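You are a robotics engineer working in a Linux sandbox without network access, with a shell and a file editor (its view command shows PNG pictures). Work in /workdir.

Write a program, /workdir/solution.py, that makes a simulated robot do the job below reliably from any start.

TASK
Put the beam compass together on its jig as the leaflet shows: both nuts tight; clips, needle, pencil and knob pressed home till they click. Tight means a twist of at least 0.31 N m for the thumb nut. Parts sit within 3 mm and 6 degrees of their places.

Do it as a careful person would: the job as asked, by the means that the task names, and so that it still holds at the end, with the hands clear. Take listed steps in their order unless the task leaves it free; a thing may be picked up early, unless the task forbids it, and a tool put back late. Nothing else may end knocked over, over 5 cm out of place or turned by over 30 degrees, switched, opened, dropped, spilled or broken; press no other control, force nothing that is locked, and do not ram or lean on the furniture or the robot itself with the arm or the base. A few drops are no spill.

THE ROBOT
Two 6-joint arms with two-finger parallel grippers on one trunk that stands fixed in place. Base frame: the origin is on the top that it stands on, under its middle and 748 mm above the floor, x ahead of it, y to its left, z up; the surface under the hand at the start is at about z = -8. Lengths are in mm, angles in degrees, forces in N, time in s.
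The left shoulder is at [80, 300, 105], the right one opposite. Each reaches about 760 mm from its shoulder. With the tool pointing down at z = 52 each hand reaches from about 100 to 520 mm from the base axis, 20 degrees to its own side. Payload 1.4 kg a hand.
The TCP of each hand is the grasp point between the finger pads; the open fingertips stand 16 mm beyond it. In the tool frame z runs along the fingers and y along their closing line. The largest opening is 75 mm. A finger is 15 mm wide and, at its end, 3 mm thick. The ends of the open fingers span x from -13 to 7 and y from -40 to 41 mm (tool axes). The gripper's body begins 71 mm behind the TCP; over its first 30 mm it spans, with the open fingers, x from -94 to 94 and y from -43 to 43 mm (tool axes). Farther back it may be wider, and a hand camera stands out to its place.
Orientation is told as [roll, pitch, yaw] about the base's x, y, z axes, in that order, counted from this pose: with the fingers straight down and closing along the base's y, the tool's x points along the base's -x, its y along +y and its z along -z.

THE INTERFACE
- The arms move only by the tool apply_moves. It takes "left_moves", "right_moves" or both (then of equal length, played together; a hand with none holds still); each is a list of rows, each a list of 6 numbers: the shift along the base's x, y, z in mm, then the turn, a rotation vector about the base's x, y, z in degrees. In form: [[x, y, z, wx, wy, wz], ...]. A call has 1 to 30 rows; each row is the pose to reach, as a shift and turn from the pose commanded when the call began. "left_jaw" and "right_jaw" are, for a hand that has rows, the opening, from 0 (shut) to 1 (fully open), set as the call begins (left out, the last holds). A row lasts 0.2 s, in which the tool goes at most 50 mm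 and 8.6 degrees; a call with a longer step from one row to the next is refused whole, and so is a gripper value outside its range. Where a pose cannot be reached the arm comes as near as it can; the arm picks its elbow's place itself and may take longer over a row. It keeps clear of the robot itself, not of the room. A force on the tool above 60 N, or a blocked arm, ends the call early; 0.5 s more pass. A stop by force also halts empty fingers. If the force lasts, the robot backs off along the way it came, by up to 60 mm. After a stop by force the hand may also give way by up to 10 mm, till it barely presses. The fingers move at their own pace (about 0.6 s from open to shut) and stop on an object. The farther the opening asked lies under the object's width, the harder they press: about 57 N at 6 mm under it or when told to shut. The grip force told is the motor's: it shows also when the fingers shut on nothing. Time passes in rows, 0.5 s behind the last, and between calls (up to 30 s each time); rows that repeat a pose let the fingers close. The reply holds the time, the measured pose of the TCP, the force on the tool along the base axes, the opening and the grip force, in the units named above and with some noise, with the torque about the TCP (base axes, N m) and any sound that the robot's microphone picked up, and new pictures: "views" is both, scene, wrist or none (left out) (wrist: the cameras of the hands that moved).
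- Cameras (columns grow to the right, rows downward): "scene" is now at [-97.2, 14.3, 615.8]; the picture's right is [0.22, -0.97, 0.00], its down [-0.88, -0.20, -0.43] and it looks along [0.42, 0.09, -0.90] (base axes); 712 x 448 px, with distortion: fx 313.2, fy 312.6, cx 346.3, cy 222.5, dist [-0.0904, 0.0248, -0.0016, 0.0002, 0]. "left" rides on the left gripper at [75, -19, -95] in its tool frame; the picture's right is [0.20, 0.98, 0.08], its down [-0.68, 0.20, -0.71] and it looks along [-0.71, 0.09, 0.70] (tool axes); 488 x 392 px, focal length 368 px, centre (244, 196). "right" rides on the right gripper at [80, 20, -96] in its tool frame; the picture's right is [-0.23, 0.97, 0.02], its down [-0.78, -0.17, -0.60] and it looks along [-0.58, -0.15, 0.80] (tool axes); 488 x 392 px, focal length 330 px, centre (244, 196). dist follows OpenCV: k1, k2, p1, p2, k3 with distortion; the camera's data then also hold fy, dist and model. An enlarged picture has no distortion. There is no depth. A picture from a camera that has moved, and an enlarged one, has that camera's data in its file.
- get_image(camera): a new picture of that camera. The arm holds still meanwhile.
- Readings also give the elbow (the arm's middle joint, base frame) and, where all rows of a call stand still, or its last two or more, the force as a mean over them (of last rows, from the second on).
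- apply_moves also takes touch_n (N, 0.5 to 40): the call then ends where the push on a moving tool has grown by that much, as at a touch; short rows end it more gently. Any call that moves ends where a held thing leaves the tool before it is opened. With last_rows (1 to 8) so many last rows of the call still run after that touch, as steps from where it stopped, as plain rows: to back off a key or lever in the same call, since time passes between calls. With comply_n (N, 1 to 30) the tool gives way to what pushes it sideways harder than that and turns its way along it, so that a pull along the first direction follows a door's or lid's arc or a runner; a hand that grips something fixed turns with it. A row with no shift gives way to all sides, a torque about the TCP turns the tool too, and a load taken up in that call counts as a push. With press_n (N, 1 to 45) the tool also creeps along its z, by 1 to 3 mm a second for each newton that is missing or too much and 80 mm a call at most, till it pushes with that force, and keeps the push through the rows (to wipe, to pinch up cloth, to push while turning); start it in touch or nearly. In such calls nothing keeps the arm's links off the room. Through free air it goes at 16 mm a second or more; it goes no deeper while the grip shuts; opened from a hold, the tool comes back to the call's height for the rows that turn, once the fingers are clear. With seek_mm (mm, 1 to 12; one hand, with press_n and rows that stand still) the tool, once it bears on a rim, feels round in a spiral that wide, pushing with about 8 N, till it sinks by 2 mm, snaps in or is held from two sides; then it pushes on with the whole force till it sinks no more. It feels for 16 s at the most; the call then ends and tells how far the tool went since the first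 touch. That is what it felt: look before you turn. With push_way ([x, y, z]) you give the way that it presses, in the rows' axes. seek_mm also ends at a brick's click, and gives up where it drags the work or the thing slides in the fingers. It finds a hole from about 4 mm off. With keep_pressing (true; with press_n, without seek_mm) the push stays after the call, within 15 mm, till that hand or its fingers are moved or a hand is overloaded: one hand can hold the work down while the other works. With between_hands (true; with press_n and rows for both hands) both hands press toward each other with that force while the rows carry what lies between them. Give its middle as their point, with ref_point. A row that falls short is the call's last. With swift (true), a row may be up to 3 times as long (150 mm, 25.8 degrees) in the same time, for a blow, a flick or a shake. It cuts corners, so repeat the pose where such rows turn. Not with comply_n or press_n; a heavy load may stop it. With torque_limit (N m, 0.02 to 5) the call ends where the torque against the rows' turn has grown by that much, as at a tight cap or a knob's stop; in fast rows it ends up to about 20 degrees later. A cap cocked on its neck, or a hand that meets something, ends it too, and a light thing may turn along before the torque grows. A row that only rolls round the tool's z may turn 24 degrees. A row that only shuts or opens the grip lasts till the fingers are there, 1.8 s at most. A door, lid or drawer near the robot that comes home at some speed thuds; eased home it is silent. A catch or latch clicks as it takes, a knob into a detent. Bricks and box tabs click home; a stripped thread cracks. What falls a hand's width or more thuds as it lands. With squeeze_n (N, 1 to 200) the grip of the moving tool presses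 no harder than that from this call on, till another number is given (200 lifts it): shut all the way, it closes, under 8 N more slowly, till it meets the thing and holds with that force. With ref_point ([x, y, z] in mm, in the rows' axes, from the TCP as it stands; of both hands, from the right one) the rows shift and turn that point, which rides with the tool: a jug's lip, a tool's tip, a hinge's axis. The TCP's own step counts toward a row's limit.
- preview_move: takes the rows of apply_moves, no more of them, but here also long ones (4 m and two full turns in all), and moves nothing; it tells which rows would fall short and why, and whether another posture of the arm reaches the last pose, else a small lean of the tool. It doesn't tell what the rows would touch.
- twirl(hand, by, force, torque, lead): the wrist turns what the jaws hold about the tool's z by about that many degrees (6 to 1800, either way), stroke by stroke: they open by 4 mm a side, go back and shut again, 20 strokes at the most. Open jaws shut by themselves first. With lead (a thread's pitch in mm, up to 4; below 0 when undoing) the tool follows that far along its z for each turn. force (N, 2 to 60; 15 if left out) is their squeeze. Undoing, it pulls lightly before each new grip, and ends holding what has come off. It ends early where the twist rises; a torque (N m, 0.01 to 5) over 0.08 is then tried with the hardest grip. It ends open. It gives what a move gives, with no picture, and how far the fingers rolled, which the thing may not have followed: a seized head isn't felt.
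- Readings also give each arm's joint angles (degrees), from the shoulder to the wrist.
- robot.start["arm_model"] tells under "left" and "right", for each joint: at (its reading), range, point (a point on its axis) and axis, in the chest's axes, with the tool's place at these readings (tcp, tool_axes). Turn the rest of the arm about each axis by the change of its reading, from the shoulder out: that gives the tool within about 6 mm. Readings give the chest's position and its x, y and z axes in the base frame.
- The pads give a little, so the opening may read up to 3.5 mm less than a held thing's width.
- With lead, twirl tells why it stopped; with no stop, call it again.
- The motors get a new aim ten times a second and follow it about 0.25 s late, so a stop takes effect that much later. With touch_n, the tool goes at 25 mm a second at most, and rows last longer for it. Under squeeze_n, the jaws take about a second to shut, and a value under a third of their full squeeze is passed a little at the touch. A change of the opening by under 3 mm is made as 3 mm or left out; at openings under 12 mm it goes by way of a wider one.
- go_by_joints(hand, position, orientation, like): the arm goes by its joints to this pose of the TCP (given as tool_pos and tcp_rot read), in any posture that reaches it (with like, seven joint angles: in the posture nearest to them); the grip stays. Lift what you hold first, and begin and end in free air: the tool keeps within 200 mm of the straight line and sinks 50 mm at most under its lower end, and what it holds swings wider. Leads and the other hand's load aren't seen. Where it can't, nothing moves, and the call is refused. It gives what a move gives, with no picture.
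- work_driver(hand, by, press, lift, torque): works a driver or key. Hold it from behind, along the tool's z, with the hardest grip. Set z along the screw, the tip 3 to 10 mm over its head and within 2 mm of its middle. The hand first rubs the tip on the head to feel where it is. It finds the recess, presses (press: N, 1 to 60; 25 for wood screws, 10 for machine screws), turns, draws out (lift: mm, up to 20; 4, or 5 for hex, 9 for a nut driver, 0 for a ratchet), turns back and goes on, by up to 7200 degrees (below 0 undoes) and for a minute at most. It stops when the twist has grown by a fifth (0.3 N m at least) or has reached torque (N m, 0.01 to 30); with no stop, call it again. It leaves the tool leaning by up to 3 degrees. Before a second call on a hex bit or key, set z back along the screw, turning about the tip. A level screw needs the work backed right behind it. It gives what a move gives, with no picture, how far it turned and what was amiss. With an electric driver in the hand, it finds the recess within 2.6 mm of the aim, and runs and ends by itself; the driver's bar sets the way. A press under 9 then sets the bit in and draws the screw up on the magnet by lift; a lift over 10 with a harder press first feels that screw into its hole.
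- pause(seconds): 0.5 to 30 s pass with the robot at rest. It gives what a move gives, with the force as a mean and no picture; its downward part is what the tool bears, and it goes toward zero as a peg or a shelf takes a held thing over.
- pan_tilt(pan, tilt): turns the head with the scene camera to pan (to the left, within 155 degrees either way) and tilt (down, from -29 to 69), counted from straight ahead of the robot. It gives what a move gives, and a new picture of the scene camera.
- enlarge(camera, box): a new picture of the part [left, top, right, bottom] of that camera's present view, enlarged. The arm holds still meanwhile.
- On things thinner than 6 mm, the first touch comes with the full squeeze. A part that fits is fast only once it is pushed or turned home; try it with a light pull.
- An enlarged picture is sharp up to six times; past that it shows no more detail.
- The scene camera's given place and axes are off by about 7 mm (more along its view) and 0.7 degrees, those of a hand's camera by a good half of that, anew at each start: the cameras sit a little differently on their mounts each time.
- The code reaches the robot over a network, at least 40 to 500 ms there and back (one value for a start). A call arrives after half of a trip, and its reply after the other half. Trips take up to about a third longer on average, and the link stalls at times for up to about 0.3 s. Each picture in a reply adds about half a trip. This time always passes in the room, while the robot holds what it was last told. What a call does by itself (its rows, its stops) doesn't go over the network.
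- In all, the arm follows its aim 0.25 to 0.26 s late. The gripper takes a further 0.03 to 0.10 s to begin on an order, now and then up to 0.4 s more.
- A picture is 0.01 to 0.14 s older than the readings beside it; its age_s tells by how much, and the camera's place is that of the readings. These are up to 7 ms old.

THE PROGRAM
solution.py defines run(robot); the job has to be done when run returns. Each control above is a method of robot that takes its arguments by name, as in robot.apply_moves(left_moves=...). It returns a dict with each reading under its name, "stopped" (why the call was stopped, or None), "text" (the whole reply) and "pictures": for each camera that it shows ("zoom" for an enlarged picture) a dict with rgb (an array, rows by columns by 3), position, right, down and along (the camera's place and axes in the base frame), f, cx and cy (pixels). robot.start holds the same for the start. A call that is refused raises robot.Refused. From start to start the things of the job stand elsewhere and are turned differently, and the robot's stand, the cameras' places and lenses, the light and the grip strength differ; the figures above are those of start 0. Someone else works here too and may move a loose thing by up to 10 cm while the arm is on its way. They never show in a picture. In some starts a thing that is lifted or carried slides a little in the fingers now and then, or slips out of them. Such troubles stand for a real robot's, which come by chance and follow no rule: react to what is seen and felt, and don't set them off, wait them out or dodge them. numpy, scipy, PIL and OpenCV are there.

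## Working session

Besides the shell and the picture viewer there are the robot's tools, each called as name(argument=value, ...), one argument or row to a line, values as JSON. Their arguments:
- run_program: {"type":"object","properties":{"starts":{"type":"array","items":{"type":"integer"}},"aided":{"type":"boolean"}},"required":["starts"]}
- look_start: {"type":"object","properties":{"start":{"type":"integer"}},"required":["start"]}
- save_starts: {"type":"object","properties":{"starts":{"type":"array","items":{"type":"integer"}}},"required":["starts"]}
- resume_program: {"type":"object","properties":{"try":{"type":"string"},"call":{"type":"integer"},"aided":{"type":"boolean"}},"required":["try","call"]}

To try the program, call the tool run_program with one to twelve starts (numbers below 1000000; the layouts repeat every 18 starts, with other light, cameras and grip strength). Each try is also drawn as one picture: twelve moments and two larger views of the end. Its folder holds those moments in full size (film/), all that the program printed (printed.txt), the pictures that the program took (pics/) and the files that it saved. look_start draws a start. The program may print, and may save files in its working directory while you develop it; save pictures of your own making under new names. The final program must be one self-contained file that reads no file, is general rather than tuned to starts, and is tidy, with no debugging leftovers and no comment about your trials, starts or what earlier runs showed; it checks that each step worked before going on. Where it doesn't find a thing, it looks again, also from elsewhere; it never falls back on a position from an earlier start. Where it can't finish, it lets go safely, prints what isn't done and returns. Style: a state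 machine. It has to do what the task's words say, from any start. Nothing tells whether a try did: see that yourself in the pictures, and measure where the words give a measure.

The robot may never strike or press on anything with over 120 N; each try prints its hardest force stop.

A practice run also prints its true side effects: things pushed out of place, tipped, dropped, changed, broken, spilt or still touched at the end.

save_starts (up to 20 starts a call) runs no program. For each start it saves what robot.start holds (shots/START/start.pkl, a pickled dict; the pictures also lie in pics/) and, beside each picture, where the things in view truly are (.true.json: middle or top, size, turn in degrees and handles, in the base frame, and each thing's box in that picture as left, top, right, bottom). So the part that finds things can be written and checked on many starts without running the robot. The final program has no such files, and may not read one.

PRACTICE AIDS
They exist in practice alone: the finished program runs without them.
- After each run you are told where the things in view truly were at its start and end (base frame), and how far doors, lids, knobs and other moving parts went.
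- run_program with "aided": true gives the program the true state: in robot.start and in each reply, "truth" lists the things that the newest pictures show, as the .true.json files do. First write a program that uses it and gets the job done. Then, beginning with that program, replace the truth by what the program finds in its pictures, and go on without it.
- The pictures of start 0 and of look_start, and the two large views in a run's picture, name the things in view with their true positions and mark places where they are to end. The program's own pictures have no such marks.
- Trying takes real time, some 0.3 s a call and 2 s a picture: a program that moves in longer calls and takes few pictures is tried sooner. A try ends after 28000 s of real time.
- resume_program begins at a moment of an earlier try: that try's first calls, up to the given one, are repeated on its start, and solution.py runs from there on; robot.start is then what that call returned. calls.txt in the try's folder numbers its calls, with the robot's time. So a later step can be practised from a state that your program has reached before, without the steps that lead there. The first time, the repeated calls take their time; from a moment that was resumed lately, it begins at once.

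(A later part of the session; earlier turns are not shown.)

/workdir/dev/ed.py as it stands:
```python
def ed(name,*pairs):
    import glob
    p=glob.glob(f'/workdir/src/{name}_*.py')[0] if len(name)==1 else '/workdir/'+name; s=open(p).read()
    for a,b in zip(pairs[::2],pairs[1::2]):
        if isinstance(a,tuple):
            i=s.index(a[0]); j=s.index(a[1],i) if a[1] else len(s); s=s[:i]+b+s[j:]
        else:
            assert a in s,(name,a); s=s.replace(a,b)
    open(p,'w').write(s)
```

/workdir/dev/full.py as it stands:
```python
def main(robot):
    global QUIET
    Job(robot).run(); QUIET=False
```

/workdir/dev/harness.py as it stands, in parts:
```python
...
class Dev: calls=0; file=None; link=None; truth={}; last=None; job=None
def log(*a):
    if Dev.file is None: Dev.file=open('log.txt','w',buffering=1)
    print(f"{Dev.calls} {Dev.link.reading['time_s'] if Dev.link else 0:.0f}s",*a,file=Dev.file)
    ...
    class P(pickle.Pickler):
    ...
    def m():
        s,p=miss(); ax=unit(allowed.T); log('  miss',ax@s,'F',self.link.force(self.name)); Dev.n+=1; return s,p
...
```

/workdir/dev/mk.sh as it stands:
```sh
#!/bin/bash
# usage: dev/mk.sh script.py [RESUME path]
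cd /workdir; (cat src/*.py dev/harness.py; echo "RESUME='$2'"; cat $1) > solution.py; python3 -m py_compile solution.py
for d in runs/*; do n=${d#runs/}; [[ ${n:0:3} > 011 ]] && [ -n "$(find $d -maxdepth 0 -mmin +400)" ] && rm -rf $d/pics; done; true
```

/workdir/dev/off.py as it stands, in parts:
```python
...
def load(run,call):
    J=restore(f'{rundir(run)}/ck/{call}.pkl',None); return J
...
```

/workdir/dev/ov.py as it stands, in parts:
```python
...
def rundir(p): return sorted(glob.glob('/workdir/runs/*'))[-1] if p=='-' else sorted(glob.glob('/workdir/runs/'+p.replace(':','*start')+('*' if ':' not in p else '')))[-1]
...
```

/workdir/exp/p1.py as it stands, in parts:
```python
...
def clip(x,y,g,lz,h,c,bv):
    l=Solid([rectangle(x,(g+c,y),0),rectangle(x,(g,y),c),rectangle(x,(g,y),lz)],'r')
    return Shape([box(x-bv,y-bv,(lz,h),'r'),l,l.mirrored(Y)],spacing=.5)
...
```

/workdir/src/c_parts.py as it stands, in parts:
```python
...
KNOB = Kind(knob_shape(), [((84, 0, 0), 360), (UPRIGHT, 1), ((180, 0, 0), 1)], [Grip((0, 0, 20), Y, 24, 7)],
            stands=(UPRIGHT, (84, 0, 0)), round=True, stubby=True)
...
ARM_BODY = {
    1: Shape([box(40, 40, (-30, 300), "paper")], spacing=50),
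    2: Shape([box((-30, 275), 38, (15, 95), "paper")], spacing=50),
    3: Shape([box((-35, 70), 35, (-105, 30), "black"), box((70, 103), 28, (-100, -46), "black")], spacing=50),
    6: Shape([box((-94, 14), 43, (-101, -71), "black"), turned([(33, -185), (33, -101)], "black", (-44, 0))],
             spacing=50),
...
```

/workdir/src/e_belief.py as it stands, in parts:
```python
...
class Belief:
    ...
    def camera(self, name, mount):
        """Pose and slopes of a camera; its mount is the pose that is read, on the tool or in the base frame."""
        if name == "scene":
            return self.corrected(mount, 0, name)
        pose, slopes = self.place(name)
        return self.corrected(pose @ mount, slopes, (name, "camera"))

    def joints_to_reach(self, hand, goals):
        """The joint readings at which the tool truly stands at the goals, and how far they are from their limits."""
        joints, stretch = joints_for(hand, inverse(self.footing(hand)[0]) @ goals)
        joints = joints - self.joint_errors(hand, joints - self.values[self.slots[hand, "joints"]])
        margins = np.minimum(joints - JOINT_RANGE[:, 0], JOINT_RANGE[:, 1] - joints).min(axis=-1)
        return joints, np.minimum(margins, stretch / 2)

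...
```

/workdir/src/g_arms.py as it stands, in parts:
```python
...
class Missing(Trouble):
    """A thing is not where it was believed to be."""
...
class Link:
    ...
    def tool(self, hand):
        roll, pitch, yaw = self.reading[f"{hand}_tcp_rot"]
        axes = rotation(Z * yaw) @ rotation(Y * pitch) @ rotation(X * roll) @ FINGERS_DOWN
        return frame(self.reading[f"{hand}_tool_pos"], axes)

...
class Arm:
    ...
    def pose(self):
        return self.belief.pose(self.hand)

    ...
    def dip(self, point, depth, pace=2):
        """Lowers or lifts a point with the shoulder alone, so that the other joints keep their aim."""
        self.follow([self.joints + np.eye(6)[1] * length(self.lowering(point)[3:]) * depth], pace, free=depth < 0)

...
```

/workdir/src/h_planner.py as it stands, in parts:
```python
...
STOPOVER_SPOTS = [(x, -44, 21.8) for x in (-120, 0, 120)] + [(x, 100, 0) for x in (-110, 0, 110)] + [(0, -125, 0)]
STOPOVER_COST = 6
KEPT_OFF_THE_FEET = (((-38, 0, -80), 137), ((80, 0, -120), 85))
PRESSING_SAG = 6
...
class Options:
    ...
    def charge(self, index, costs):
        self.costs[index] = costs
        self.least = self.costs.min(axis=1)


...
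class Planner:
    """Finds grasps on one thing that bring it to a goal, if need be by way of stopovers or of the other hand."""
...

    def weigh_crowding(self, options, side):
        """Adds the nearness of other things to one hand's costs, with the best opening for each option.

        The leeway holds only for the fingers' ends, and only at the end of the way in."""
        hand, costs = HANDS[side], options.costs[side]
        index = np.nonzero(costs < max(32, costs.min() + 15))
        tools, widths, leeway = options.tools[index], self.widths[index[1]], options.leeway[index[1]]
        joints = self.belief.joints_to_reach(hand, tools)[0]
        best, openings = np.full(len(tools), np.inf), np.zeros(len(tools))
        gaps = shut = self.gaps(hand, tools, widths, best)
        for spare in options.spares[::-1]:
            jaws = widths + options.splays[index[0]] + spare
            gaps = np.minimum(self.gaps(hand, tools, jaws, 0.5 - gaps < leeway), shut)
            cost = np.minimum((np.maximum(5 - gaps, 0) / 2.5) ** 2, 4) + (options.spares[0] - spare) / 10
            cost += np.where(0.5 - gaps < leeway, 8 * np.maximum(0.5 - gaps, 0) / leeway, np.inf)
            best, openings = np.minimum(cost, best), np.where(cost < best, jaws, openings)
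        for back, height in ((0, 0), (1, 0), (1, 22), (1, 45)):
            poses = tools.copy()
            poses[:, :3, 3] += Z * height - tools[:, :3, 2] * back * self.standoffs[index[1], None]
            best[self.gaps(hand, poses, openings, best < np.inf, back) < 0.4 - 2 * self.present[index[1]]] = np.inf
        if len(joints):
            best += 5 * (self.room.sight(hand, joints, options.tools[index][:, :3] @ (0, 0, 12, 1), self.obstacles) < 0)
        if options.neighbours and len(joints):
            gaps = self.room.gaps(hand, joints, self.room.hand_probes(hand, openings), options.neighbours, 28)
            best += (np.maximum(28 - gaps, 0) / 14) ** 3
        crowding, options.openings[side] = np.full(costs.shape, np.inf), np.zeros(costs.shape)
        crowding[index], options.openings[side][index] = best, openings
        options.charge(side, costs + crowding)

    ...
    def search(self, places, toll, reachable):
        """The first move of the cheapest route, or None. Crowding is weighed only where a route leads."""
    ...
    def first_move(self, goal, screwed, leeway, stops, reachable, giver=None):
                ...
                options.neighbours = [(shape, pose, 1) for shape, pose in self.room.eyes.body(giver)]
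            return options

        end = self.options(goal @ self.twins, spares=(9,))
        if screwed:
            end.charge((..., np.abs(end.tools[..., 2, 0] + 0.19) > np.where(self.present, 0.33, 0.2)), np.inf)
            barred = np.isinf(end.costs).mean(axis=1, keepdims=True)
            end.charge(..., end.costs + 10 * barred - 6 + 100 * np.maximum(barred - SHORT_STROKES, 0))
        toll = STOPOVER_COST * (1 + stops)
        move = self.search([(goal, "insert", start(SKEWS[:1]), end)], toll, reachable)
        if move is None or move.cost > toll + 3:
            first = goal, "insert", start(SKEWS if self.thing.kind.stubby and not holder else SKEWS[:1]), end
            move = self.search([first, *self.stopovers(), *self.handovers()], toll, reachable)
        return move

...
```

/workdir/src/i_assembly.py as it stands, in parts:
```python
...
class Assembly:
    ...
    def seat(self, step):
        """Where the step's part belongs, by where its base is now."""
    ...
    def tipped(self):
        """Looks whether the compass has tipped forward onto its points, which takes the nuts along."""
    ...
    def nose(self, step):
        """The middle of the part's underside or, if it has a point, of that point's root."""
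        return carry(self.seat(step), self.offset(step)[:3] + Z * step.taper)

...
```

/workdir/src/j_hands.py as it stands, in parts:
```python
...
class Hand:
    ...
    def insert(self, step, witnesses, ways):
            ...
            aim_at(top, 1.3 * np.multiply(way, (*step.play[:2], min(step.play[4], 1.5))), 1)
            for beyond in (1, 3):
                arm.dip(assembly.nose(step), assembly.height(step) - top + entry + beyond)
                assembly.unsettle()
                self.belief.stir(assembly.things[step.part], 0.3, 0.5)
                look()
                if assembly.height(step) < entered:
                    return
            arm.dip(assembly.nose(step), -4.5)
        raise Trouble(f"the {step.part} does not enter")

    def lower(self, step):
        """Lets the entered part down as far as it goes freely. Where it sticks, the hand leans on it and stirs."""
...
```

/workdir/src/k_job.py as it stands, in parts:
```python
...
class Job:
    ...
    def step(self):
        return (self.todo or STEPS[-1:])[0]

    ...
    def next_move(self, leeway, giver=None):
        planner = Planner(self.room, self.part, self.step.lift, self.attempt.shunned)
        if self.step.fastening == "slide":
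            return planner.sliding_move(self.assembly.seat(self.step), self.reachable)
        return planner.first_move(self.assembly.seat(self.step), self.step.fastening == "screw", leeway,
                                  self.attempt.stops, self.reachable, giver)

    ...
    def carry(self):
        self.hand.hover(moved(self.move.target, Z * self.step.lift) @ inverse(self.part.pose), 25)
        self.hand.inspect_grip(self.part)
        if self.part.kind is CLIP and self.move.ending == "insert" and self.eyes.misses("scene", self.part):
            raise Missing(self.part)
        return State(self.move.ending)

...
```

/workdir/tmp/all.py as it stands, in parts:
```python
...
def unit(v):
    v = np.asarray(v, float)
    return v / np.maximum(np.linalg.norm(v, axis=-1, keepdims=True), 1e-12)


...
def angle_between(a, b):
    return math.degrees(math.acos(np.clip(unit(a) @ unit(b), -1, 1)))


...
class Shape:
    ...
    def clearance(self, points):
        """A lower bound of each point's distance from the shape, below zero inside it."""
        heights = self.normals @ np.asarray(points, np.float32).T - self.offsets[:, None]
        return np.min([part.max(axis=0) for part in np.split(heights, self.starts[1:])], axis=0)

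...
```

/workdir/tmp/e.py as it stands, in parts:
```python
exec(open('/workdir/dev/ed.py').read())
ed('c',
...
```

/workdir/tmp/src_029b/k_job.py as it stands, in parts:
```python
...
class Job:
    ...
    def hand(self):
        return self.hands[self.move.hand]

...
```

```bash
cd /workdir && cat > /tmp/e2.py <<'EOF'
exec(open('/workdir/dev/ed.py').read())
ed('h', """        toll = STOPOVER_COST * (1 + stops)
""", """        if self.thing.kind is KNOB:
            end.charge(..., end.costs + HIDING_COST * self.hiding(end.tools, carry(goal, 12 * Z)))
        toll = STOPOVER_COST * (1 + stops)
""", """STOPOVER_COST = 6
""", """STOPOVER_COST, HIDING_COST = 6, 7
""", """    def weigh_crowding(self, options, side):
""", """    def hiding(self, tools, point):
        \"\"\"How surely, from 0 to 1, the gripper at each tool pose hides a point from the scene camera.\"\"\"
        line = point + np.outer(np.arange(40, 220, 15), unit(self.room.eyes.mount["scene"][:3, 3] - point))
        local = (line - tools[..., None, :3, 3]) @ tools[..., :3, :3]
        gaps = ARM_BODY[6].clearance(local.reshape(-1, 3)).reshape(local.shape[:-1]).min(axis=-1)
        return np.clip((22 - gaps) / 18, 0, 1)

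    def weigh_crowding(self, options, side):
""")
EOF
python3 /tmp/e2.py; cat > exp/hide2.py <<'EOF'
exec(open('/workdir/dev/off.py').read())
_cr=cheapest_route
def cheapest_route(*a):
    Dev.route=_cr(*a); return Dev.route
for run in sys.argv[1:]:
    L=open(rundir(run)+'/log.txt').read()
    c=int(re.search(r'(\d+) \S+ CHECKPOINT take knob',L)[1]); out=[]
    for HIDING_COST in (0,7):
        J=load(run,c); J.reachable=lambda *a:True; m=J.next_move(2); P=J.belief.pose(J.part); s=J.step
        p=carry(J.assembly.seat(s),Z*12); tool=m.target@m.tool; pl=Planner(J.room,J.part); cam=(tool@J.eyes.mount[m.hand])[:3,3]
        q=J.belief.joints_to_reach(m.hand,tool)
        out.append(f"{m.hand[0]} {m.ending[:3]} c {m.cost:4.1f} lean {angle_between((P@m.tool)[:3,2],-Z):.0f}/{angle_between(tool[:3,2],-Z):.0f}"+(f" hid {pl.hiding(tool,p):.1f} el {90-angle_between(cam-p,Z):.0f} q {q[0][3:].round()} mg {q[1]:.0f}" if m.ending=='insert' else f' n{len(Dev.route[1])//2}'))
    print(run,'L%d'%(int(run[4:])%18),'up %.0f'%P[2,2],' | '.join(out),flush=True)
EOF
(python3 exp/hide2.py 061:262 061:263 061:265 061:266 061:267 061:268 061:270 061:271 053:221 053:226 > /tmp/h1.txt 2>&1 &  python3 exp/hide2.py 062:282 062:283 062:284 062:285 062:286 062:287 062:288 062:289 062:290 062:291 > /tmp/h2.txt 2>&1; wait); cat /tmp/h1.txt /tmp/h2.txt | sed 's/\. / /g; s/  */ /g'
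```

```text
061:262 L10 up 0 r ins c 9.4 lean 27/52 hid 0.7 el 74 q [-16 -53 86.] mg 14 | l ins c 10.2 lean 20/60 hid 0.0 el 67 q [-26 -57 75.] mg 24
061:263 L11 up 0 r ins c 13.5 lean 27/60 hid 0.0 el 68 q [-35 60 -95.] mg 23 | r ins c 13.5 lean 27/60 hid 0.0 el 68 q [-35 60 -95.] mg 23
061:265 L13 up 0 l ins c 10.4 lean 21/60 hid 0.8 el 68 q [-33 58 -82.] mg 30 | l ins c 11.1 lean 21/60 hid 0.0 el 68 q [-35 -61 84.] mg 27
061:266 L14 up 0 l ins c 11.6 lean 29/60 hid 0.0 el 65 q [-32 -60 76.] mg 28 | l ins c 11.6 lean 29/60 hid 0.0 el 65 q [-32 -60 76.] mg 28
061:267 L15 up -0 r set c 16.7 lean 8/13 n2 | r set c 17.0 lean 8/13 n2
061:268 L16 up 0 r ins c 13.4 lean 26/60 hid 0.4 el 68 q [-22 -56 71.] mg 20 | r ins c 14.5 lean 22/67 hid 0.0 el -13 q [-91 36 17.] mg 26
061:270 L0 up 0 r ins c 15.5 lean 19/68 hid 1.0 el -10 q [-98 -2 1.] mg 58 | r ins c 18.4 lean 19/68 hid 0.4 el -10 q [-97 17 9.] mg 60
061:271 L1 up 0 l ins c 13.3 lean 28/60 hid 1.0 el -5 q [-75 0 -0.] mg 29 | l ins c 14.2 lean 28/60 hid 0.0 el -5 q [-66 -42 -32.] mg 36
053:221 L5 up 0 r ins c 12.0 lean 38/52 hid 0.8 el 72 q [-30 -50 94.] mg 24 | r ins c 12.8 lean 38/53 hid 0.0 el 72 q [-20 55 -84.] mg 18
053:226 L10 up 0 l ins c 10.2 lean 18/60 hid 0.0 el 68 q [-26 -57 75.] mg 24 | l ins c 10.2 lean 18/60 hid 0.0 el 68 q [-26 -57 75.] mg 24
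062:282 L12 up 0 r ins c 7.2 lean 32/45 hid 1.0 el 77 q [-20 -42 91.] mg 18 | r ins c 8.4 lean 32/45 hid 0.0 el 78 q [-16 48 -97.] mg 14
062:283 L13 up 0 l ins c 10.2 lean 30/45 hid 1.0 el 82 q [-30 43 -90.] mg 28 | l ins c 10.5 lean 30/45 hid 0.0 el 82 q [-31 -47 91.] mg 27
062:284 L14 up 0 l ins c 10.6 lean 37/52 hid 0.0 el 74 q [-31 -53 82.] mg 29 | l ins c 10.6 lean 37/52 hid 0.0 el 74 q [-31 -53 82.] mg 29
062:285 L15 up 0 r set c 16.7 lean 9/14 n2 | r set c 17.0 lean 9/14 n2
062:286 L16 up 0 r ins c 9.6 lean 26/53 hid 0.8 el 73 q [-23 -49 77.] mg 21 | r ins c 10.4 lean 26/53 hid 0.0 el 4 q [-69 27 22.] mg 42
062:287 L17 up 0 r set c 20.4 lean 18/14 n2 | r set c 21.1 lean 18/14 n2
062:288 L0 up 0 r ins c 15.9 lean 12/68 hid 1.0 el -10 q [-98 -2 1.] mg 58 | r ins c 18.5 lean 12/68 hid 0.4 el -10 q [-97 17 9.] mg 60
062:289 L1 up 0 l ins c 14.2 lean 29/60 hid 1.0 el -3 q [-74 0 -0.] mg 29 | l ins c 15.0 lean 29/60 hid 0.0 el -3 q [-66 -42 -32.] mg 36
062:290 L2 up 0 r ins c 10.8 lean 18/60 hid 0.4 el 68 q [-43 -58 91.] mg 27 | r ins c 11.7 lean 18/60 hid 0.0 el 68 q [-19 61 -80.] mg 17
062:291 L3 up 0 r set c 16.4 lean 13/6 n2 | r set c 16.5 lean 13/6 n2
```

```bash
cd /workdir && cat > /tmp/e3.py <<'EOF'
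exec(open('/workdir/dev/ed.py').read())
ed('j', """            arm.dip(assembly.nose(step), -4.5)
""", """            arm.dip(assembly.nose(step), -4.5)
            if step.base == "needle" and assembly.tipped():
                raise Missing(assembly.things[step.base])
""")
EOF
python3 /tmp/e3.py; awk 'length>120{print FILENAME": "FNR}' src/*.py; cp -r src bak/src_063; diff -r bak/src_062 src | grep '^[<>]'; dev/mk.sh dev/full.py
```

```text
< STOPOVER_COST = 6
> STOPOVER_COST, HIDING_COST = 6, 7
>     def hiding(self, tools, point):
>         """How surely, from 0 to 1, the gripper at each tool pose hides a point from the scene camera."""
>         line = point + np.outer(np.arange(40, 220, 15), unit(self.room.eyes.mount["scene"][:3, 3] - point))
>         local = (line - tools[..., None, :3, 3]) @ tools[..., :3, :3]
>         gaps = ARM_BODY[6].clearance(local.reshape(-1, 3)).reshape(local.shape[:-1]).min(axis=-1)
>         return np.clip((22 - gaps) / 18, 0, 1)
> 
>         if self.thing.kind is KNOB:
>             end.charge(..., end.costs + HIDING_COST * self.hiding(end.tools, carry(goal, 12 * Z)))
>             if step.base == "needle" and assembly.tipped():
>                 raise Missing(assembly.things[step.base])
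```

run_program(
  starts=[272,273,274,275,276,277,278,279,280,281],
)

```text
start 272: the program ran to its end; ended at 1868 s after 1173 calls; force stops 0; side effects: none; picture: runs/063_start272/film.png
truly, at the start (base frame, mm): needle head middle [406.0, 161.0, 26.0], turned 63.0 degrees; pencil head middle [336.0, 346.0, 35.0], turned -176.0 degrees; compass beam middle [323.0, -289.0, 24.0], turned 4.0 degrees; pressure pad middle [241.0, 317.0, 19.0], turned -87.0 degrees; pressure pad middle [245.0, 242.0, 19.0], turned -87.0 degrees; thumb nut middle [188.0, 335.0, 14.0], turned 152.0 degrees; end clip middle [394.0, -75.0, 6.0], turned 95.0 degrees; thumb nut middle [290.0, 226.0, 14.0], turned -145.0 degrees; end clip middle [366.0, -201.0, 15.0], turned 179.0 degrees; compass needle middle [200.0, -203.0, 65.0], turned -86.0 degrees; holder pencil middle [204.0, -253.0, 70.0], turned -86.0 degrees; wooden knob middle [174.0, -156.0, 10.0], turned 160.0 degrees; beam board middle [320.0, -242.0, 31.0], turned -86.0 degrees; head board middle [249.0, 280.0, 7.0], turned -87.0 degrees; white t-shirt middle [356.0, -543.0, 37.0], its own corners (two of the hem, then the upper outer ends) [[353.0, -481.0, 4.0], [360.0, -544.0, 4.0], [264.0, -586.0, 4.0], [432.0, -491.0, 4.0]], the middle of its top edge [356.0, -634.0, 6.0], 19% lying open; flag middle [342.0, 549.0, 17.0], its own corners [[316.0, 472.0, 4.0], [282.0, 567.0, 0.0], [284.0, 633.0, 0.0], [439.0, 520.0, 1.0]], 36% lying open
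truly, at the end (base frame, mm): needle head middle [280.0, 86.0, 82.0], turned -87.0 degrees; pencil head middle [287.0, -63.0, 82.0], turned -87.0 degrees; compass beam middle [297.0, 12.0, 84.0], turned 93.0 degrees; pressure pad middle [293.0, 87.0, 96.0], turned -88.0 degrees; thumb nut middle [293.0, 87.0, 107.0], turned -60.0 degrees; end clip middle [292.0, 123.0, 88.0], turned 93.0 degrees; thumb nut middle [300.0, -62.0, 107.0], turned 38.0 degrees; end clip middle [302.0, -99.0, 88.0], turned -88.0 degrees; compass needle middle [263.0, 85.0, 78.0], turned -45.0 degrees; holder pencil middle [270.0, -64.0, 83.0], turned -14.0 degrees; wooden knob middle [263.0, 85.0, 135.0], turned -174.0 degrees; white t-shirt middle [356.0, -543.0, 37.0], its own corners (two of the hem, then the upper outer ends) [[353.0, -481.0, 4.0], [360.0, -544.0, 4.0], [264.0, -586.0, 4.0], [432.0, -491.0, 4.0]], the middle of its top edge [356.0, -634.0, 6.0], 19% lying open; beam board middle [320.0, -242.0, 31.0], turned -86.0 degrees; head board middle [249.0, 280.0, 7.0], turned -87.0 degrees; laundry tray middle [350.0, -542.0, 25.0], turned -88.0 degrees; flag middle [342.0, 549.0, 17.0], its own corners [[316.0, 472.0, 4.0], [282.0, 567.0, 0.0], [284.0, 633.0, 0.0], [439.0, 520.0, 1.0]], 36% lying open
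TAKE: the nut 2 is not where it should be
The compass is assembled.

start 273: the program ran to its end; ended at 2241 s after 1271 calls; force stops 0; side effects: none; picture: runs/063_start273/film.png
truly, at the start (base frame, mm): needle head middle [461.0, 83.0, 19.0], turned -40.0 degrees; pencil head middle [439.0, 293.0, 29.0], turned 129.0 degrees; compass beam middle [322.0, -167.0, 2.0], turned -8.0 degrees; pressure pad middle [367.0, 302.0, 14.0], turned -95.0 degrees; pressure pad middle [360.0, 227.0, 14.0], turned -95.0 degrees; thumb nut middle [312.0, 348.0, 7.0], turned -162.0 degrees; end clip middle [393.0, -231.0, 8.0], turned -157.0 degrees; thumb nut middle [427.0, 235.0, 9.0], turned 1.0 degrees; end clip middle [198.0, -269.0, -1.0], turned 166.0 degrees; compass needle middle [246.0, -219.0, 57.0], turned 10.0 degrees; holder pencil middle [251.0, -267.0, 62.0], turned -83.0 degrees; wooden knob middle [426.0, -120.0, 4.0], turned -23.0 degrees; head board middle [369.0, 264.0, 1.0], turned -95.0 degrees; beam board middle [364.0, -250.0, 24.0], turned -83.0 degrees; flag middle [479.0, 524.0, 11.0], its own corners [[442.0, 452.0, -3.0], [423.0, 552.0, -7.0], [436.0, 616.0, -7.0], [570.0, 480.0, -6.0]], 36% lying open; white t-shirt middle [321.0, -557.0, 31.0], its own corners (two of the hem, then the upper outer ends) [[328.0, -495.0, -2.0], [325.0, -558.0, -2.0], [223.0, -585.0, -3.0], [404.0, -518.0, -3.0]], the middle of its top edge [307.0, -646.0, 0.0], 19% lying open
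truly, at the end (base frame, mm): needle head middle [327.0, 88.0, 73.0], turned -91.0 degrees; pencil head middle [326.0, -57.0, 73.0], turned -91.0 degrees; compass beam middle [340.0, 16.0, 76.0], turned -90.0 degrees; pressure pad middle [340.0, 89.0, 87.0], turned -91.0 degrees; thumb nut middle [340.0, 88.0, 98.0], turned 28.0 degrees; end clip middle [341.0, 124.0, 80.0], turned 90.0 degrees; thumb nut middle [339.0, -57.0, 98.0], turned 170.0 degrees; end clip middle [339.0, -93.0, 80.0], turned -90.0 degrees; compass needle middle [312.0, 88.0, 70.0], turned 26.0 degrees; holder pencil middle [310.0, -57.0, 74.0], turned -50.0 degrees; wooden knob middle [311.0, 88.0, 125.0], turned 48.0 degrees; white t-shirt middle [321.0, -557.0, 31.0], its own corners (two of the hem, then the upper outer ends) [[328.0, -495.0, -2.0], [325.0, -558.0, -2.0], [223.0, -585.0, -3.0], [404.0, -518.0, -3.0]], the middle of its top edge [307.0, -646.0, 0.0], 19% lying open; beam board middle [388.0, -257.0, 24.0], turned -81.0 degrees; head board middle [369.0, 264.0, 1.0], turned -95.0 degrees; laundry tray middle [315.0, -555.0, 18.0], turned -97.0 degrees
The compass is assembled.

start 274: the program ran to its end; ended at 1824 s after 1200 calls; force stops 0; side effects: none; picture: runs/063_start274/film.png
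truly, at the start (base frame, mm): needle head middle [384.0, 251.0, 28.0], turned -109.0 degrees; pencil head middle [376.0, 360.0, 22.0], turned 37.0 degrees; compass beam middle [397.0, -273.0, 16.0], turned -175.0 degrees; pressure pad middle [326.0, 314.0, 13.0], turned -97.0 degrees; pressure pad middle [317.0, 239.0, 13.0], turned -97.0 degrees; thumb nut middle [232.0, 307.0, 8.0], turned -66.0 degrees; end clip middle [403.0, -214.0, 8.0], turned -130.0 degrees; thumb nut middle [267.0, 236.0, 8.0], turned 115.0 degrees; end clip middle [418.0, -116.0, -1.0], turned 45.0 degrees; compass needle middle [277.0, -192.0, 56.0], turned -85.0 degrees; holder pencil middle [281.0, -239.0, 61.0], turned -85.0 degrees; wooden knob middle [456.0, -90.0, 3.0], turned 17.0 degrees; head board middle [327.0, 276.0, 1.0], turned -97.0 degrees; beam board middle [394.0, -227.0, 24.0], turned -85.0 degrees; white t-shirt middle [433.0, -517.0, 31.0], its own corners (two of the hem, then the upper outer ends) [[426.0, -456.0, -2.0], [437.0, -518.0, -2.0], [344.0, -567.0, -3.0], [505.0, -460.0, -3.0]], the middle of its top edge [440.0, -608.0, -1.0], 19% lying open; laundry tray middle [427.0, -517.0, 19.0], turned -84.0 degrees
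truly, at the end (base frame, mm): needle head middle [299.0, 105.0, 73.0], turned -84.0 degrees; pencil head middle [315.0, -38.0, 73.0], turned -84.0 degrees; compass beam middle [321.0, 35.0, 75.0], turned -84.0 degrees; pressure pad middle [312.0, 108.0, 87.0], turned -85.0 degrees; thumb nut middle [312.0, 107.0, 97.0], turned 7.0 degrees; end clip middle [333.0, -72.0, 79.0], turned -83.0 degrees; thumb nut middle [328.0, -37.0, 97.0], turned -172.0 degrees; end clip middle [308.0, 142.0, 79.0], turned 94.0 degrees; compass needle middle [284.0, 104.0, 69.0], turned -102.0 degrees; holder pencil middle [300.0, -40.0, 74.0], turned -71.0 degrees; wooden knob middle [283.0, 104.0, 124.0], turned -65.0 degrees; head board middle [327.0, 276.0, 1.0], turned -97.0 degrees; white t-shirt middle [433.0, -517.0, 31.0], its own corners (two of the hem, then the upper outer ends) [[426.0, -456.0, -2.0], [437.0, -518.0, -2.0], [344.0, -567.0, -3.0], [505.0, -460.0, -3.0]], the middle of its top edge [440.0, -608.0, -1.0], 19% lying open; beam board middle [393.0, -227.0, 24.0], turned -85.0 degrees; flag middle [343.0, 572.0, 11.0], its own corners [[323.0, 493.0, -3.0], [282.0, 586.0, -7.0], [280.0, 651.0, -7.0], [442.0, 549.0, -6.0]], 36% lying open; laundry tray middle [427.0, -517.0, 19.0], turned -84.0 degrees
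TAKE: the nut 1 is not where it should be
The compass is assembled.

start 275: the program ran to its end; ended at 1999 s after 1446 calls; force stops 0; side effects: none; picture: runs/063_start275/film.png
truly, at the start (base frame, mm): needle head middle [381.0, 98.0, 17.0], turned 63.0 degrees; pencil head middle [382.0, 242.0, 26.0], turned 178.0 degrees; compass beam middle [318.0, -308.0, 15.0], turned -179.0 degrees; pressure pad middle [311.0, 290.0, 11.0], turned -101.0 degrees; pressure pad middle [296.0, 211.0, 11.0], turned -101.0 degrees; thumb nut middle [282.0, 318.0, 6.0], turned 155.0 degrees; end clip middle [303.0, -171.0, -2.0], turned -100.0 degrees; thumb nut middle [376.0, 163.0, 6.0], turned -86.0 degrees; end clip middle [164.0, -259.0, -2.0], turned 66.0 degrees; compass needle middle [189.0, -213.0, 52.0], turned 79.0 degrees; holder pencil middle [215.0, -278.0, 59.0], turned 94.0 degrees; wooden knob middle [357.0, -207.0, 11.0], turned -48.0 degrees; head board middle [310.0, 249.0, -1.0], turned -101.0 degrees; beam board middle [317.0, -262.0, 22.0], turned -89.0 degrees; flag middle [382.0, 530.0, 9.0], its own corners [[350.0, 455.0, -5.0], [324.0, 553.0, -8.0], [332.0, 618.0, -8.0], [476.0, 492.0, -7.0]], 36% lying open; white t-shirt middle [302.0, -560.0, 30.0], its own corners (two of the hem, then the upper outer ends) [[305.0, -498.0, -4.0], [306.0, -561.0, -4.0], [206.0, -595.0, -4.0], [382.0, -515.0, -4.0]], the middle of its top edge [295.0, -650.0, -2.0], 19% lying open
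truly, at the end (base frame, mm): needle head middle [267.0, 76.0, 71.0], turned -93.0 degrees; pencil head middle [260.0, -68.0, 71.0], turned -93.0 degrees; compass beam middle [277.0, 3.0, 73.0], turned -93.0 degrees; pressure pad middle [279.0, 76.0, 85.0], turned -94.0 degrees; thumb nut middle [273.0, -69.0, 95.0], turned -130.0 degrees; end clip middle [272.0, -104.0, 77.0], turned -92.0 degrees; thumb nut middle [280.0, 75.0, 95.0], turned 30.0 degrees; end clip middle [281.0, 111.0, 77.0], turned -93.0 degrees; compass needle middle [251.0, 77.0, 67.0], turned 106.0 degrees; holder pencil middle [244.0, -67.0, 72.0], turned 36.0 degrees; wooden knob middle [251.0, 77.0, 122.0], turned 168.0 degrees; white t-shirt middle [302.0, -560.0, 30.0], its own corners (two of the hem, then the upper outer ends) [[305.0, -498.0, -4.0], [306.0, -561.0, -4.0], [206.0, -595.0, -4.0], [382.0, -515.0, -4.0]], the middle of its top edge [295.0, -650.0, -2.0], 19% lying open; beam board middle [319.0, -259.0, 22.0], turned -89.0 degrees; head board middle [310.0, 249.0, -1.0], turned -101.0 degrees; flag middle [382.0, 530.0, 9.0], its own corners [[350.0, 455.0, -5.0], [324.0, 553.0, -8.0], [332.0, 618.0, -8.0], [476.0, 492.0, -7.0]], 36% lying open; laundry tray middle [296.0, -559.0, 18.0], turned -93.0 degrees
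The compass is assembled.

start 276: the program ran to its end; ended at 1670 s after 1077 calls; force stops 0; side effects: none; picture: runs/063_start276/film.png
truly, at the start (base frame, mm): needle head middle [438.0, 146.0, 22.0], turned -17.0 degrees; pencil head middle [514.0, 344.0, 22.0], turned 19.0 degrees; compass beam middle [293.0, -270.0, 19.0], turned -1.0 degrees; pressure pad middle [366.0, 350.0, 15.0], turned 66.0 degrees; pressure pad middle [357.0, 277.0, 15.0], turned -100.0 degrees; thumb nut middle [292.0, 382.0, 10.0], turned -119.0 degrees; end clip middle [306.0, -166.0, 10.0], turned 81.0 degrees; thumb nut middle [274.0, 271.0, 10.0], turned 43.0 degrees; end clip middle [380.0, -89.0, 0.0], turned -93.0 degrees; compass needle middle [171.0, -169.0, 63.0], turned -91.0 degrees; holder pencil middle [170.0, -221.0, 68.0], turned -91.0 degrees; wooden knob middle [366.0, -235.0, 15.0], turned 37.0 degrees; head board middle [370.0, 316.0, 2.0], turned -100.0 degrees; beam board middle [294.0, -219.0, 27.0], turned -91.0 degrees; white t-shirt middle [255.0, -507.0, 32.0], its own corners (two of the hem, then the upper outer ends) [[266.0, -446.0, -2.0], [259.0, -509.0, -2.0], [156.0, -529.0, -2.0], [341.0, -474.0, -2.0]], the middle of its top edge [235.0, -596.0, 0.0], 19% lying open; compass jig middle [293.0, 56.0, 39.0], turned -101.0 degrees
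truly, at the end (base frame, mm): needle head middle [310.0, 133.0, 80.0], turned -100.0 degrees; pencil head middle [281.0, -21.0, 80.0], turned -100.0 degrees; compass beam middle [310.0, 54.0, 83.0], turned 79.0 degrees; pressure pad middle [324.0, 131.0, 96.0], turned -101.0 degrees; thumb nut middle [295.0, -24.0, 107.0], turned -109.0 degrees; end clip middle [331.0, 169.0, 87.0], turned 80.0 degrees; thumb nut middle [324.0, 131.0, 107.0], turned 86.0 degrees; end clip middle [288.0, -62.0, 87.0], turned -101.0 degrees; compass needle middle [293.0, 137.0, 76.0], turned -25.0 degrees; holder pencil middle [264.0, -18.0, 82.0], turned -15.0 degrees; wooden knob middle [293.0, 137.0, 136.0], turned -39.0 degrees; white t-shirt middle [255.0, -507.0, 32.0], its own corners (two of the hem, then the upper outer ends) [[266.0, -446.0, -2.0], [259.0, -509.0, -2.0], [156.0, -529.0, -2.0], [341.0, -474.0, -2.0]], the middle of its top edge [235.0, -596.0, 0.0], 19% lying open; head board middle [370.0, 316.0, 2.0], turned -100.0 degrees; laundry tray middle [250.0, -505.0, 21.0], turned -101.0 degrees; beam board middle [294.0, -219.0, 27.0], turned -91.0 degrees; flag middle [486.0, 560.0, 11.0], its own corners [[444.0, 491.0, -2.0], [432.0, 592.0, -6.0], [449.0, 655.0, -6.0], [574.0, 510.0, -5.0]], 36% lying open
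The compass is assembled.

start 277: the program ran to its end; ended at 2287 s after 1387 calls; force stops 0; side effects: none; picture: runs/063_start277/film.png
truly, at the start (base frame, mm): needle head middle [402.0, 92.0, 21.0], turned -32.0 degrees; pencil head middle [331.0, 249.0, 30.0], turned 162.0 degrees; compass beam middle [447.0, -411.0, 19.0], turned 7.0 degrees; pressure pad middle [270.0, 178.0, 15.0], turned -64.0 degrees; pressure pad middle [302.0, 110.0, 15.0], turned -64.0 degrees; thumb nut middle [230.0, 123.0, 11.0], turned 1.0 degrees; end clip middle [362.0, -316.0, 10.0], turned -129.0 degrees; thumb nut middle [341.0, 108.0, 11.0], turned 62.0 degrees; end clip middle [457.0, -251.0, 2.0], turned 172.0 degrees; compass needle middle [326.0, -322.0, 58.0], turned 63.0 degrees; holder pencil middle [331.0, -383.0, 63.0], turned -83.0 degrees; wooden knob middle [377.0, -270.0, 6.0], turned 118.0 degrees; beam board middle [442.0, -366.0, 26.0], turned -83.0 degrees; flag middle [298.0, 414.0, 14.0], its own corners [[287.0, 334.0, 0.0], [236.0, 421.0, -4.0], [226.0, 486.0, -4.0], [399.0, 403.0, -3.0]], 36% lying open; head board middle [292.0, 147.0, 3.0], turned -64.0 degrees; compass jig middle [323.0, -125.0, 37.0], turned -77.0 degrees
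truly, at the end (base frame, mm): needle head middle [309.0, -55.0, 74.0], turned -77.0 degrees; pencil head middle [341.0, -193.0, 74.0], turned -77.0 degrees; compass beam middle [337.0, -121.0, 77.0], turned 103.0 degrees; pressure pad middle [321.0, -52.0, 88.0], turned -79.0 degrees; thumb nut middle [353.0, -191.0, 98.0], turned -176.0 degrees; end clip middle [314.0, -18.0, 80.0], turned 103.0 degrees; thumb nut middle [321.0, -52.0, 98.0], turned -103.0 degrees; end clip middle [361.0, -224.0, 80.0], turned -77.0 degrees; compass needle middle [294.0, -58.0, 71.0], turned 109.0 degrees; holder pencil middle [326.0, -197.0, 75.0], turned -52.0 degrees; wooden knob middle [294.0, -59.0, 125.0], turned -38.0 degrees; flag middle [298.0, 414.0, 14.0], its own corners [[287.0, 334.0, 0.0], [236.0, 421.0, -4.0], [226.0, 486.0, -4.0], [399.0, 403.0, -3.0]], 36% lying open; beam board middle [439.0, -366.0, 26.0], turned -83.0 degrees; compass jig middle [323.0, -125.0, 37.0], turned -77.0 degrees; head board middle [292.0, 147.0, 3.0], turned -64.0 degrees
truly, parts that move: light switch rocker turns from -7 (shut) to 7 (open) degrees: 7 at the start, 7 to 7 on the way, 7 at the end
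The compass is assembled.

start 278: the program ran to its end; ended at 1905 s after 1227 calls; force stops 0; side effects: none; picture: runs/063_start278/film.png
truly, at the start (base frame, mm): needle head middle [390.0, 140.0, 25.0], turned -4.0 degrees; pencil head middle [376.0, 296.0, 34.0], turned 99.0 degrees; compass beam middle [401.0, -313.0, 22.0], turned -164.0 degrees; pressure pad middle [267.0, 327.0, 17.0], turned -82.0 degrees; pressure pad middle [278.0, 255.0, 17.0], turned -82.0 degrees; thumb nut middle [194.0, 339.0, 12.0], turned -81.0 degrees; end clip middle [444.0, -269.0, 13.0], turned 77.0 degrees; thumb nut middle [180.0, 118.0, 4.0], turned 36.0 degrees; end clip middle [235.0, -138.0, 4.0], turned 166.0 degrees; compass needle middle [254.0, -254.0, 66.0], turned -74.0 degrees; holder pencil middle [269.0, -304.0, 71.0], turned -74.0 degrees; wooden knob middle [414.0, -64.0, 8.0], turned 3.0 degrees; beam board middle [386.0, -265.0, 30.0], turned -74.0 degrees; head board middle [278.0, 292.0, 5.0], turned -82.0 degrees; white t-shirt middle [461.0, -513.0, 35.0], its own corners (two of the hem, then the upper outer ends) [[450.0, -452.0, 1.0], [465.0, -513.0, 1.0], [376.0, -568.0, 1.0], [529.0, -451.0, 1.0]], the middle of its top edge [474.0, -603.0, 3.0], 19% lying open; laundry tray middle [455.0, -513.0, 22.0], turned -80.0 degrees
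truly, at the end (base frame, mm): needle head middle [282.0, 105.0, 84.0], turned -80.0 degrees; pencil head middle [310.0, -50.0, 84.0], turned -80.0 degrees; compass beam middle [310.0, 30.0, 87.0], turned -79.0 degrees; pressure pad middle [324.0, -47.0, 99.0], turned 100.0 degrees; pressure pad middle [295.0, 108.0, 99.0], turned -80.0 degrees; thumb nut middle [324.0, -48.0, 111.0], turned -133.0 degrees; end clip middle [288.0, 146.0, 91.0], turned -80.0 degrees; thumb nut middle [296.0, 107.0, 111.0], turned 66.0 degrees; end clip middle [331.0, -85.0, 91.0], turned -79.0 degrees; compass needle middle [265.0, 102.0, 80.0], turned -51.0 degrees; holder pencil middle [293.0, -53.0, 85.0], turned -36.0 degrees; wooden knob middle [265.0, 102.0, 140.0], turned 146.0 degrees; head board middle [278.0, 292.0, 5.0], turned -82.0 degrees; beam board middle [386.0, -265.0, 30.0], turned -73.0 degrees; white t-shirt middle [461.0, -513.0, 35.0], its own corners (two of the hem, then the upper outer ends) [[450.0, -452.0, 1.0], [465.0, -513.0, 1.0], [376.0, -568.0, 1.0], [529.0, -451.0, 1.0]], the middle of its top edge [474.0, -603.0, 3.0], 19% lying open; flag middle [294.0, 567.0, 15.0], its own corners [[280.0, 487.0, 1.0], [232.0, 577.0, -3.0], [225.0, 642.0, -3.0], [394.0, 551.0, -2.0]], 36% lying open
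truly, parts that move: light switch rocker turns from -7 (shut) to 7 (open) degrees: 7 at the start, 7 to 7 on the way, 7 at the end
The compass is assembled.

start 279: the program ran to its end; ended at 2604 s after 1387 calls; force stops 0; side effects: none; picture: runs/063_start279/film.png
truly, at the start (base frame, mm): needle head middle [479.0, 407.0, 21.0], turned -134.0 degrees; pencil head middle [511.0, 609.0, 30.0], turned 129.0 degrees; compass beam middle [313.0, 2.0, 19.0], turned 169.0 degrees; pressure pad middle [409.0, 629.0, 16.0], turned -103.0 degrees; pressure pad middle [393.0, 559.0, 16.0], turned -103.0 degrees; thumb nut middle [325.0, 631.0, 11.0], turned 23.0 degrees; end clip middle [323.0, 38.0, 10.0], turned 132.0 degrees; thumb nut middle [335.0, 520.0, 2.0], turned -40.0 degrees; end clip middle [396.0, 47.0, 10.0], turned 36.0 degrees; compass needle middle [236.0, 115.0, 58.0], turned -154.0 degrees; holder pencil middle [213.0, 65.0, 63.0], turned 43.0 degrees; wooden knob middle [412.0, 205.0, 7.0], turned -157.0 degrees; white t-shirt middle [294.0, -238.0, 34.0], its own corners (two of the hem, then the upper outer ends) [[307.0, -178.0, 1.0], [298.0, -240.0, 1.0], [194.0, -257.0, 1.0], [380.0, -207.0, 1.0]], the middle of its top edge [272.0, -326.0, 3.0], 19% lying open; laundry tray middle [289.0, -236.0, 25.0], turned -102.0 degrees; head board middle [407.0, 592.0, 4.0], turned -103.0 degrees; compass jig middle [344.0, 324.0, 37.0], turned -102.0 degrees
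truly, at the end (base frame, mm): needle head middle [360.0, 394.0, 74.0], turned -102.0 degrees; pencil head middle [332.0, 256.0, 74.0], turned -102.0 degrees; compass beam middle [359.0, 322.0, 76.0], turned -101.0 degrees; pressure pad middle [373.0, 392.0, 87.0], turned -103.0 degrees; thumb nut middle [373.0, 391.0, 98.0], turned -40.0 degrees; end clip middle [380.0, 426.0, 80.0], turned -102.0 degrees; thumb nut middle [345.0, 253.0, 98.0], turned -157.0 degrees; end clip middle [338.0, 219.0, 80.0], turned 79.0 degrees; compass needle middle [345.0, 397.0, 70.0], turned -140.0 degrees; holder pencil middle [317.0, 259.0, 75.0], turned 86.0 degrees; wooden knob middle [345.0, 397.0, 124.0], turned 105.0 degrees; compass jig middle [345.0, 325.0, 37.0], turned -102.0 degrees; white t-shirt middle [294.0, -238.0, 34.0], its own corners (two of the hem, then the upper outer ends) [[307.0, -178.0, 1.0], [298.0, -240.0, 1.0], [194.0, -257.0, 1.0], [380.0, -207.0, 1.0]], the middle of its top edge [272.0, -326.0, 3.0], 19% lying open; laundry tray middle [289.0, -236.0, 25.0], turned -102.0 degrees; head board middle [407.0, 592.0, 4.0], turned -103.0 degrees; compass leaflet middle [642.0, 241.0, 128.0], turned -97.0 degrees
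APPROACH: the clip 2 is not where it was
STAND_UP: the left arm has no free way
The compass is assembled.

start 280: the program ran to its end; ended at 2209 s after 1319 calls; force stops 0; side effects: none; picture: runs/063_start280/film.png
truly, at the start (base frame, mm): needle head middle [366.0, 181.0, 16.0], turned 109.0 degrees; pencil head middle [336.0, 416.0, 25.0], turned -133.0 degrees; compass beam middle [293.0, -145.0, 6.0], turned 6.0 degrees; pressure pad middle [254.0, 369.0, 11.0], turned -81.0 degrees; pressure pad middle [266.0, 290.0, 11.0], turned 88.0 degrees; thumb nut middle [208.0, 344.0, 6.0], turned 125.0 degrees; end clip middle [277.0, -245.0, 5.0], turned 104.0 degrees; thumb nut middle [327.0, 272.0, 6.0], turned 81.0 degrees; end clip middle [230.0, -199.0, -3.0], turned 84.0 degrees; compass needle middle [266.0, -186.0, 49.0], turned 72.0 degrees; holder pencil middle [279.0, -216.0, 57.0], turned -100.0 degrees; wooden knob middle [395.0, -36.0, 1.0], turned 36.0 degrees; beam board middle [375.0, -203.0, 20.0], turned -84.0 degrees; head board middle [265.0, 330.0, -1.0], turned -81.0 degrees; white t-shirt middle [437.0, -474.0, 29.0], its own corners (two of the hem, then the upper outer ends) [[427.0, -412.0, -4.0], [441.0, -474.0, -4.0], [350.0, -527.0, -4.0], [506.0, -414.0, -4.0]], the middle of its top edge [447.0, -564.0, -2.0], 19% lying open; laundry tray middle [431.0, -474.0, 20.0], turned -81.0 degrees
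truly, at the end (base frame, mm): needle head middle [277.0, 140.0, 68.0], turned -81.0 degrees; pencil head middle [298.0, 2.0, 68.0], turned -81.0 degrees; compass beam middle [300.0, 73.0, 70.0], turned 99.0 degrees; pressure pad middle [289.0, 141.0, 81.0], turned 98.0 degrees; thumb nut middle [311.0, 4.0, 92.0], turned 148.0 degrees; end clip middle [316.0, -30.0, 74.0], turned -81.0 degrees; thumb nut middle [289.0, 142.0, 92.0], turned 137.0 degrees; end clip middle [284.0, 176.0, 74.0], turned 99.0 degrees; compass needle middle [262.0, 138.0, 64.0], turned 92.0 degrees; holder pencil middle [283.0, 0.0, 69.0], turned -85.0 degrees; wooden knob middle [262.0, 138.0, 118.0], turned 82.0 degrees; white t-shirt middle [437.0, -474.0, 29.0], its own corners (two of the hem, then the upper outer ends) [[427.0, -412.0, -4.0], [441.0, -474.0, -4.0], [350.0, -527.0, -4.0], [506.0, -414.0, -4.0]], the middle of its top edge [447.0, -564.0, -2.0], 19% lying open; head board middle [265.0, 330.0, -1.0], turned -81.0 degrees; laundry tray middle [431.0, -474.0, 20.0], turned -81.0 degrees; beam board middle [373.0, -204.0, 20.0], turned -84.0 degrees; flag middle [300.0, 610.0, 9.0], its own corners [[284.0, 531.0, -5.0], [239.0, 621.0, -9.0], [233.0, 687.0, -9.0], [400.0, 592.0, -8.0]], 36% lying open
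truly, parts that move: light switch rocker turns from -7 (shut) to 7 (open) degrees: 7 at the start, 7 to 7 on the way, 7 at the end
TAKE: the nut 2 is not where it should be
TAKE: the clip 2 is not where it should be
TAKE: the clip 2 is not where it should be
The compass is assembled.

start 281: the program ran to its end; ended at 1814 s after 1201 calls; force stops 0; side effects: none; picture: runs/063_start281/film.png
truly, at the start (base frame, mm): needle head middle [405.0, 287.0, 37.0], turned -81.0 degrees; pencil head middle [362.0, 369.0, 37.0], turned -135.0 degrees; compass beam middle [292.0, -288.0, 26.0], turned 171.0 degrees; pressure pad middle [324.0, 338.0, 20.0], turned -88.0 degrees; pressure pad middle [326.0, 262.0, 20.0], turned -88.0 degrees; thumb nut middle [249.0, 319.0, 15.0], turned 144.0 degrees; end clip middle [365.0, -136.0, 7.0], turned -21.0 degrees; thumb nut middle [401.0, 106.0, 7.0], turned 110.0 degrees; end clip middle [173.0, -111.0, 10.0], turned 82.0 degrees; compass needle middle [184.0, -171.0, 70.0], turned -99.0 degrees; holder pencil middle [176.0, -223.0, 75.0], turned -99.0 degrees; wooden knob middle [314.0, -178.0, 22.0], turned 21.0 degrees; head board middle [331.0, 300.0, 8.0], turned -88.0 degrees; beam board middle [300.0, -238.0, 34.0], turned -99.0 degrees; flag middle [441.0, 538.0, 18.0], its own corners [[403.0, 467.0, 4.0], [386.0, 567.0, 0.0], [400.0, 631.0, 0.0], [532.0, 492.0, 1.0]], 36% lying open; white t-shirt middle [261.0, -539.0, 38.0], its own corners (two of the hem, then the upper outer ends) [[269.0, -478.0, 5.0], [265.0, -541.0, 5.0], [162.0, -565.0, 4.0], [345.0, -502.0, 4.0]], the middle of its top edge [245.0, -629.0, 7.0], 19% lying open
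truly, at the end (base frame, mm): needle head middle [285.0, 104.0, 88.0], turned -98.0 degrees; pencil head middle [264.0, -53.0, 88.0], turned -98.0 degrees; compass beam middle [289.0, 24.0, 90.0], turned -98.0 degrees; pressure pad middle [300.0, 102.0, 103.0], turned -98.0 degrees; thumb nut middle [278.0, -55.0, 115.0], turned 31.0 degrees; end clip middle [273.0, -94.0, 95.0], turned -98.0 degrees; thumb nut middle [299.0, 102.0, 115.0], turned 76.0 degrees; end clip middle [305.0, 141.0, 95.0], turned 82.0 degrees; compass needle middle [268.0, 106.0, 84.0], turned -20.0 degrees; holder pencil middle [246.0, -51.0, 89.0], turned -25.0 degrees; wooden knob middle [268.0, 106.0, 144.0], turned -36.0 degrees; head board middle [333.0, 296.0, 8.0], turned -88.0 degrees; white t-shirt middle [261.0, -539.0, 38.0], its own corners (two of the hem, then the upper outer ends) [[269.0, -478.0, 5.0], [265.0, -541.0, 5.0], [162.0, -565.0, 4.0], [345.0, -502.0, 4.0]], the middle of its top edge [245.0, -629.0, 7.0], 19% lying open; beam board middle [300.0, -237.0, 34.0], turned -99.0 degrees; laundry tray middle [255.0, -537.0, 26.0], turned -98.0 degrees; flag middle [441.0, 538.0, 18.0], its own corners [[403.0, 467.0, 4.0], [386.0, 567.0, 0.0], [400.0, 631.0, 0.0], [532.0, 492.0, 1.0]], 36% lying open
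APPROACH: the nut 2 is not where it was
The compass is assembled.
```

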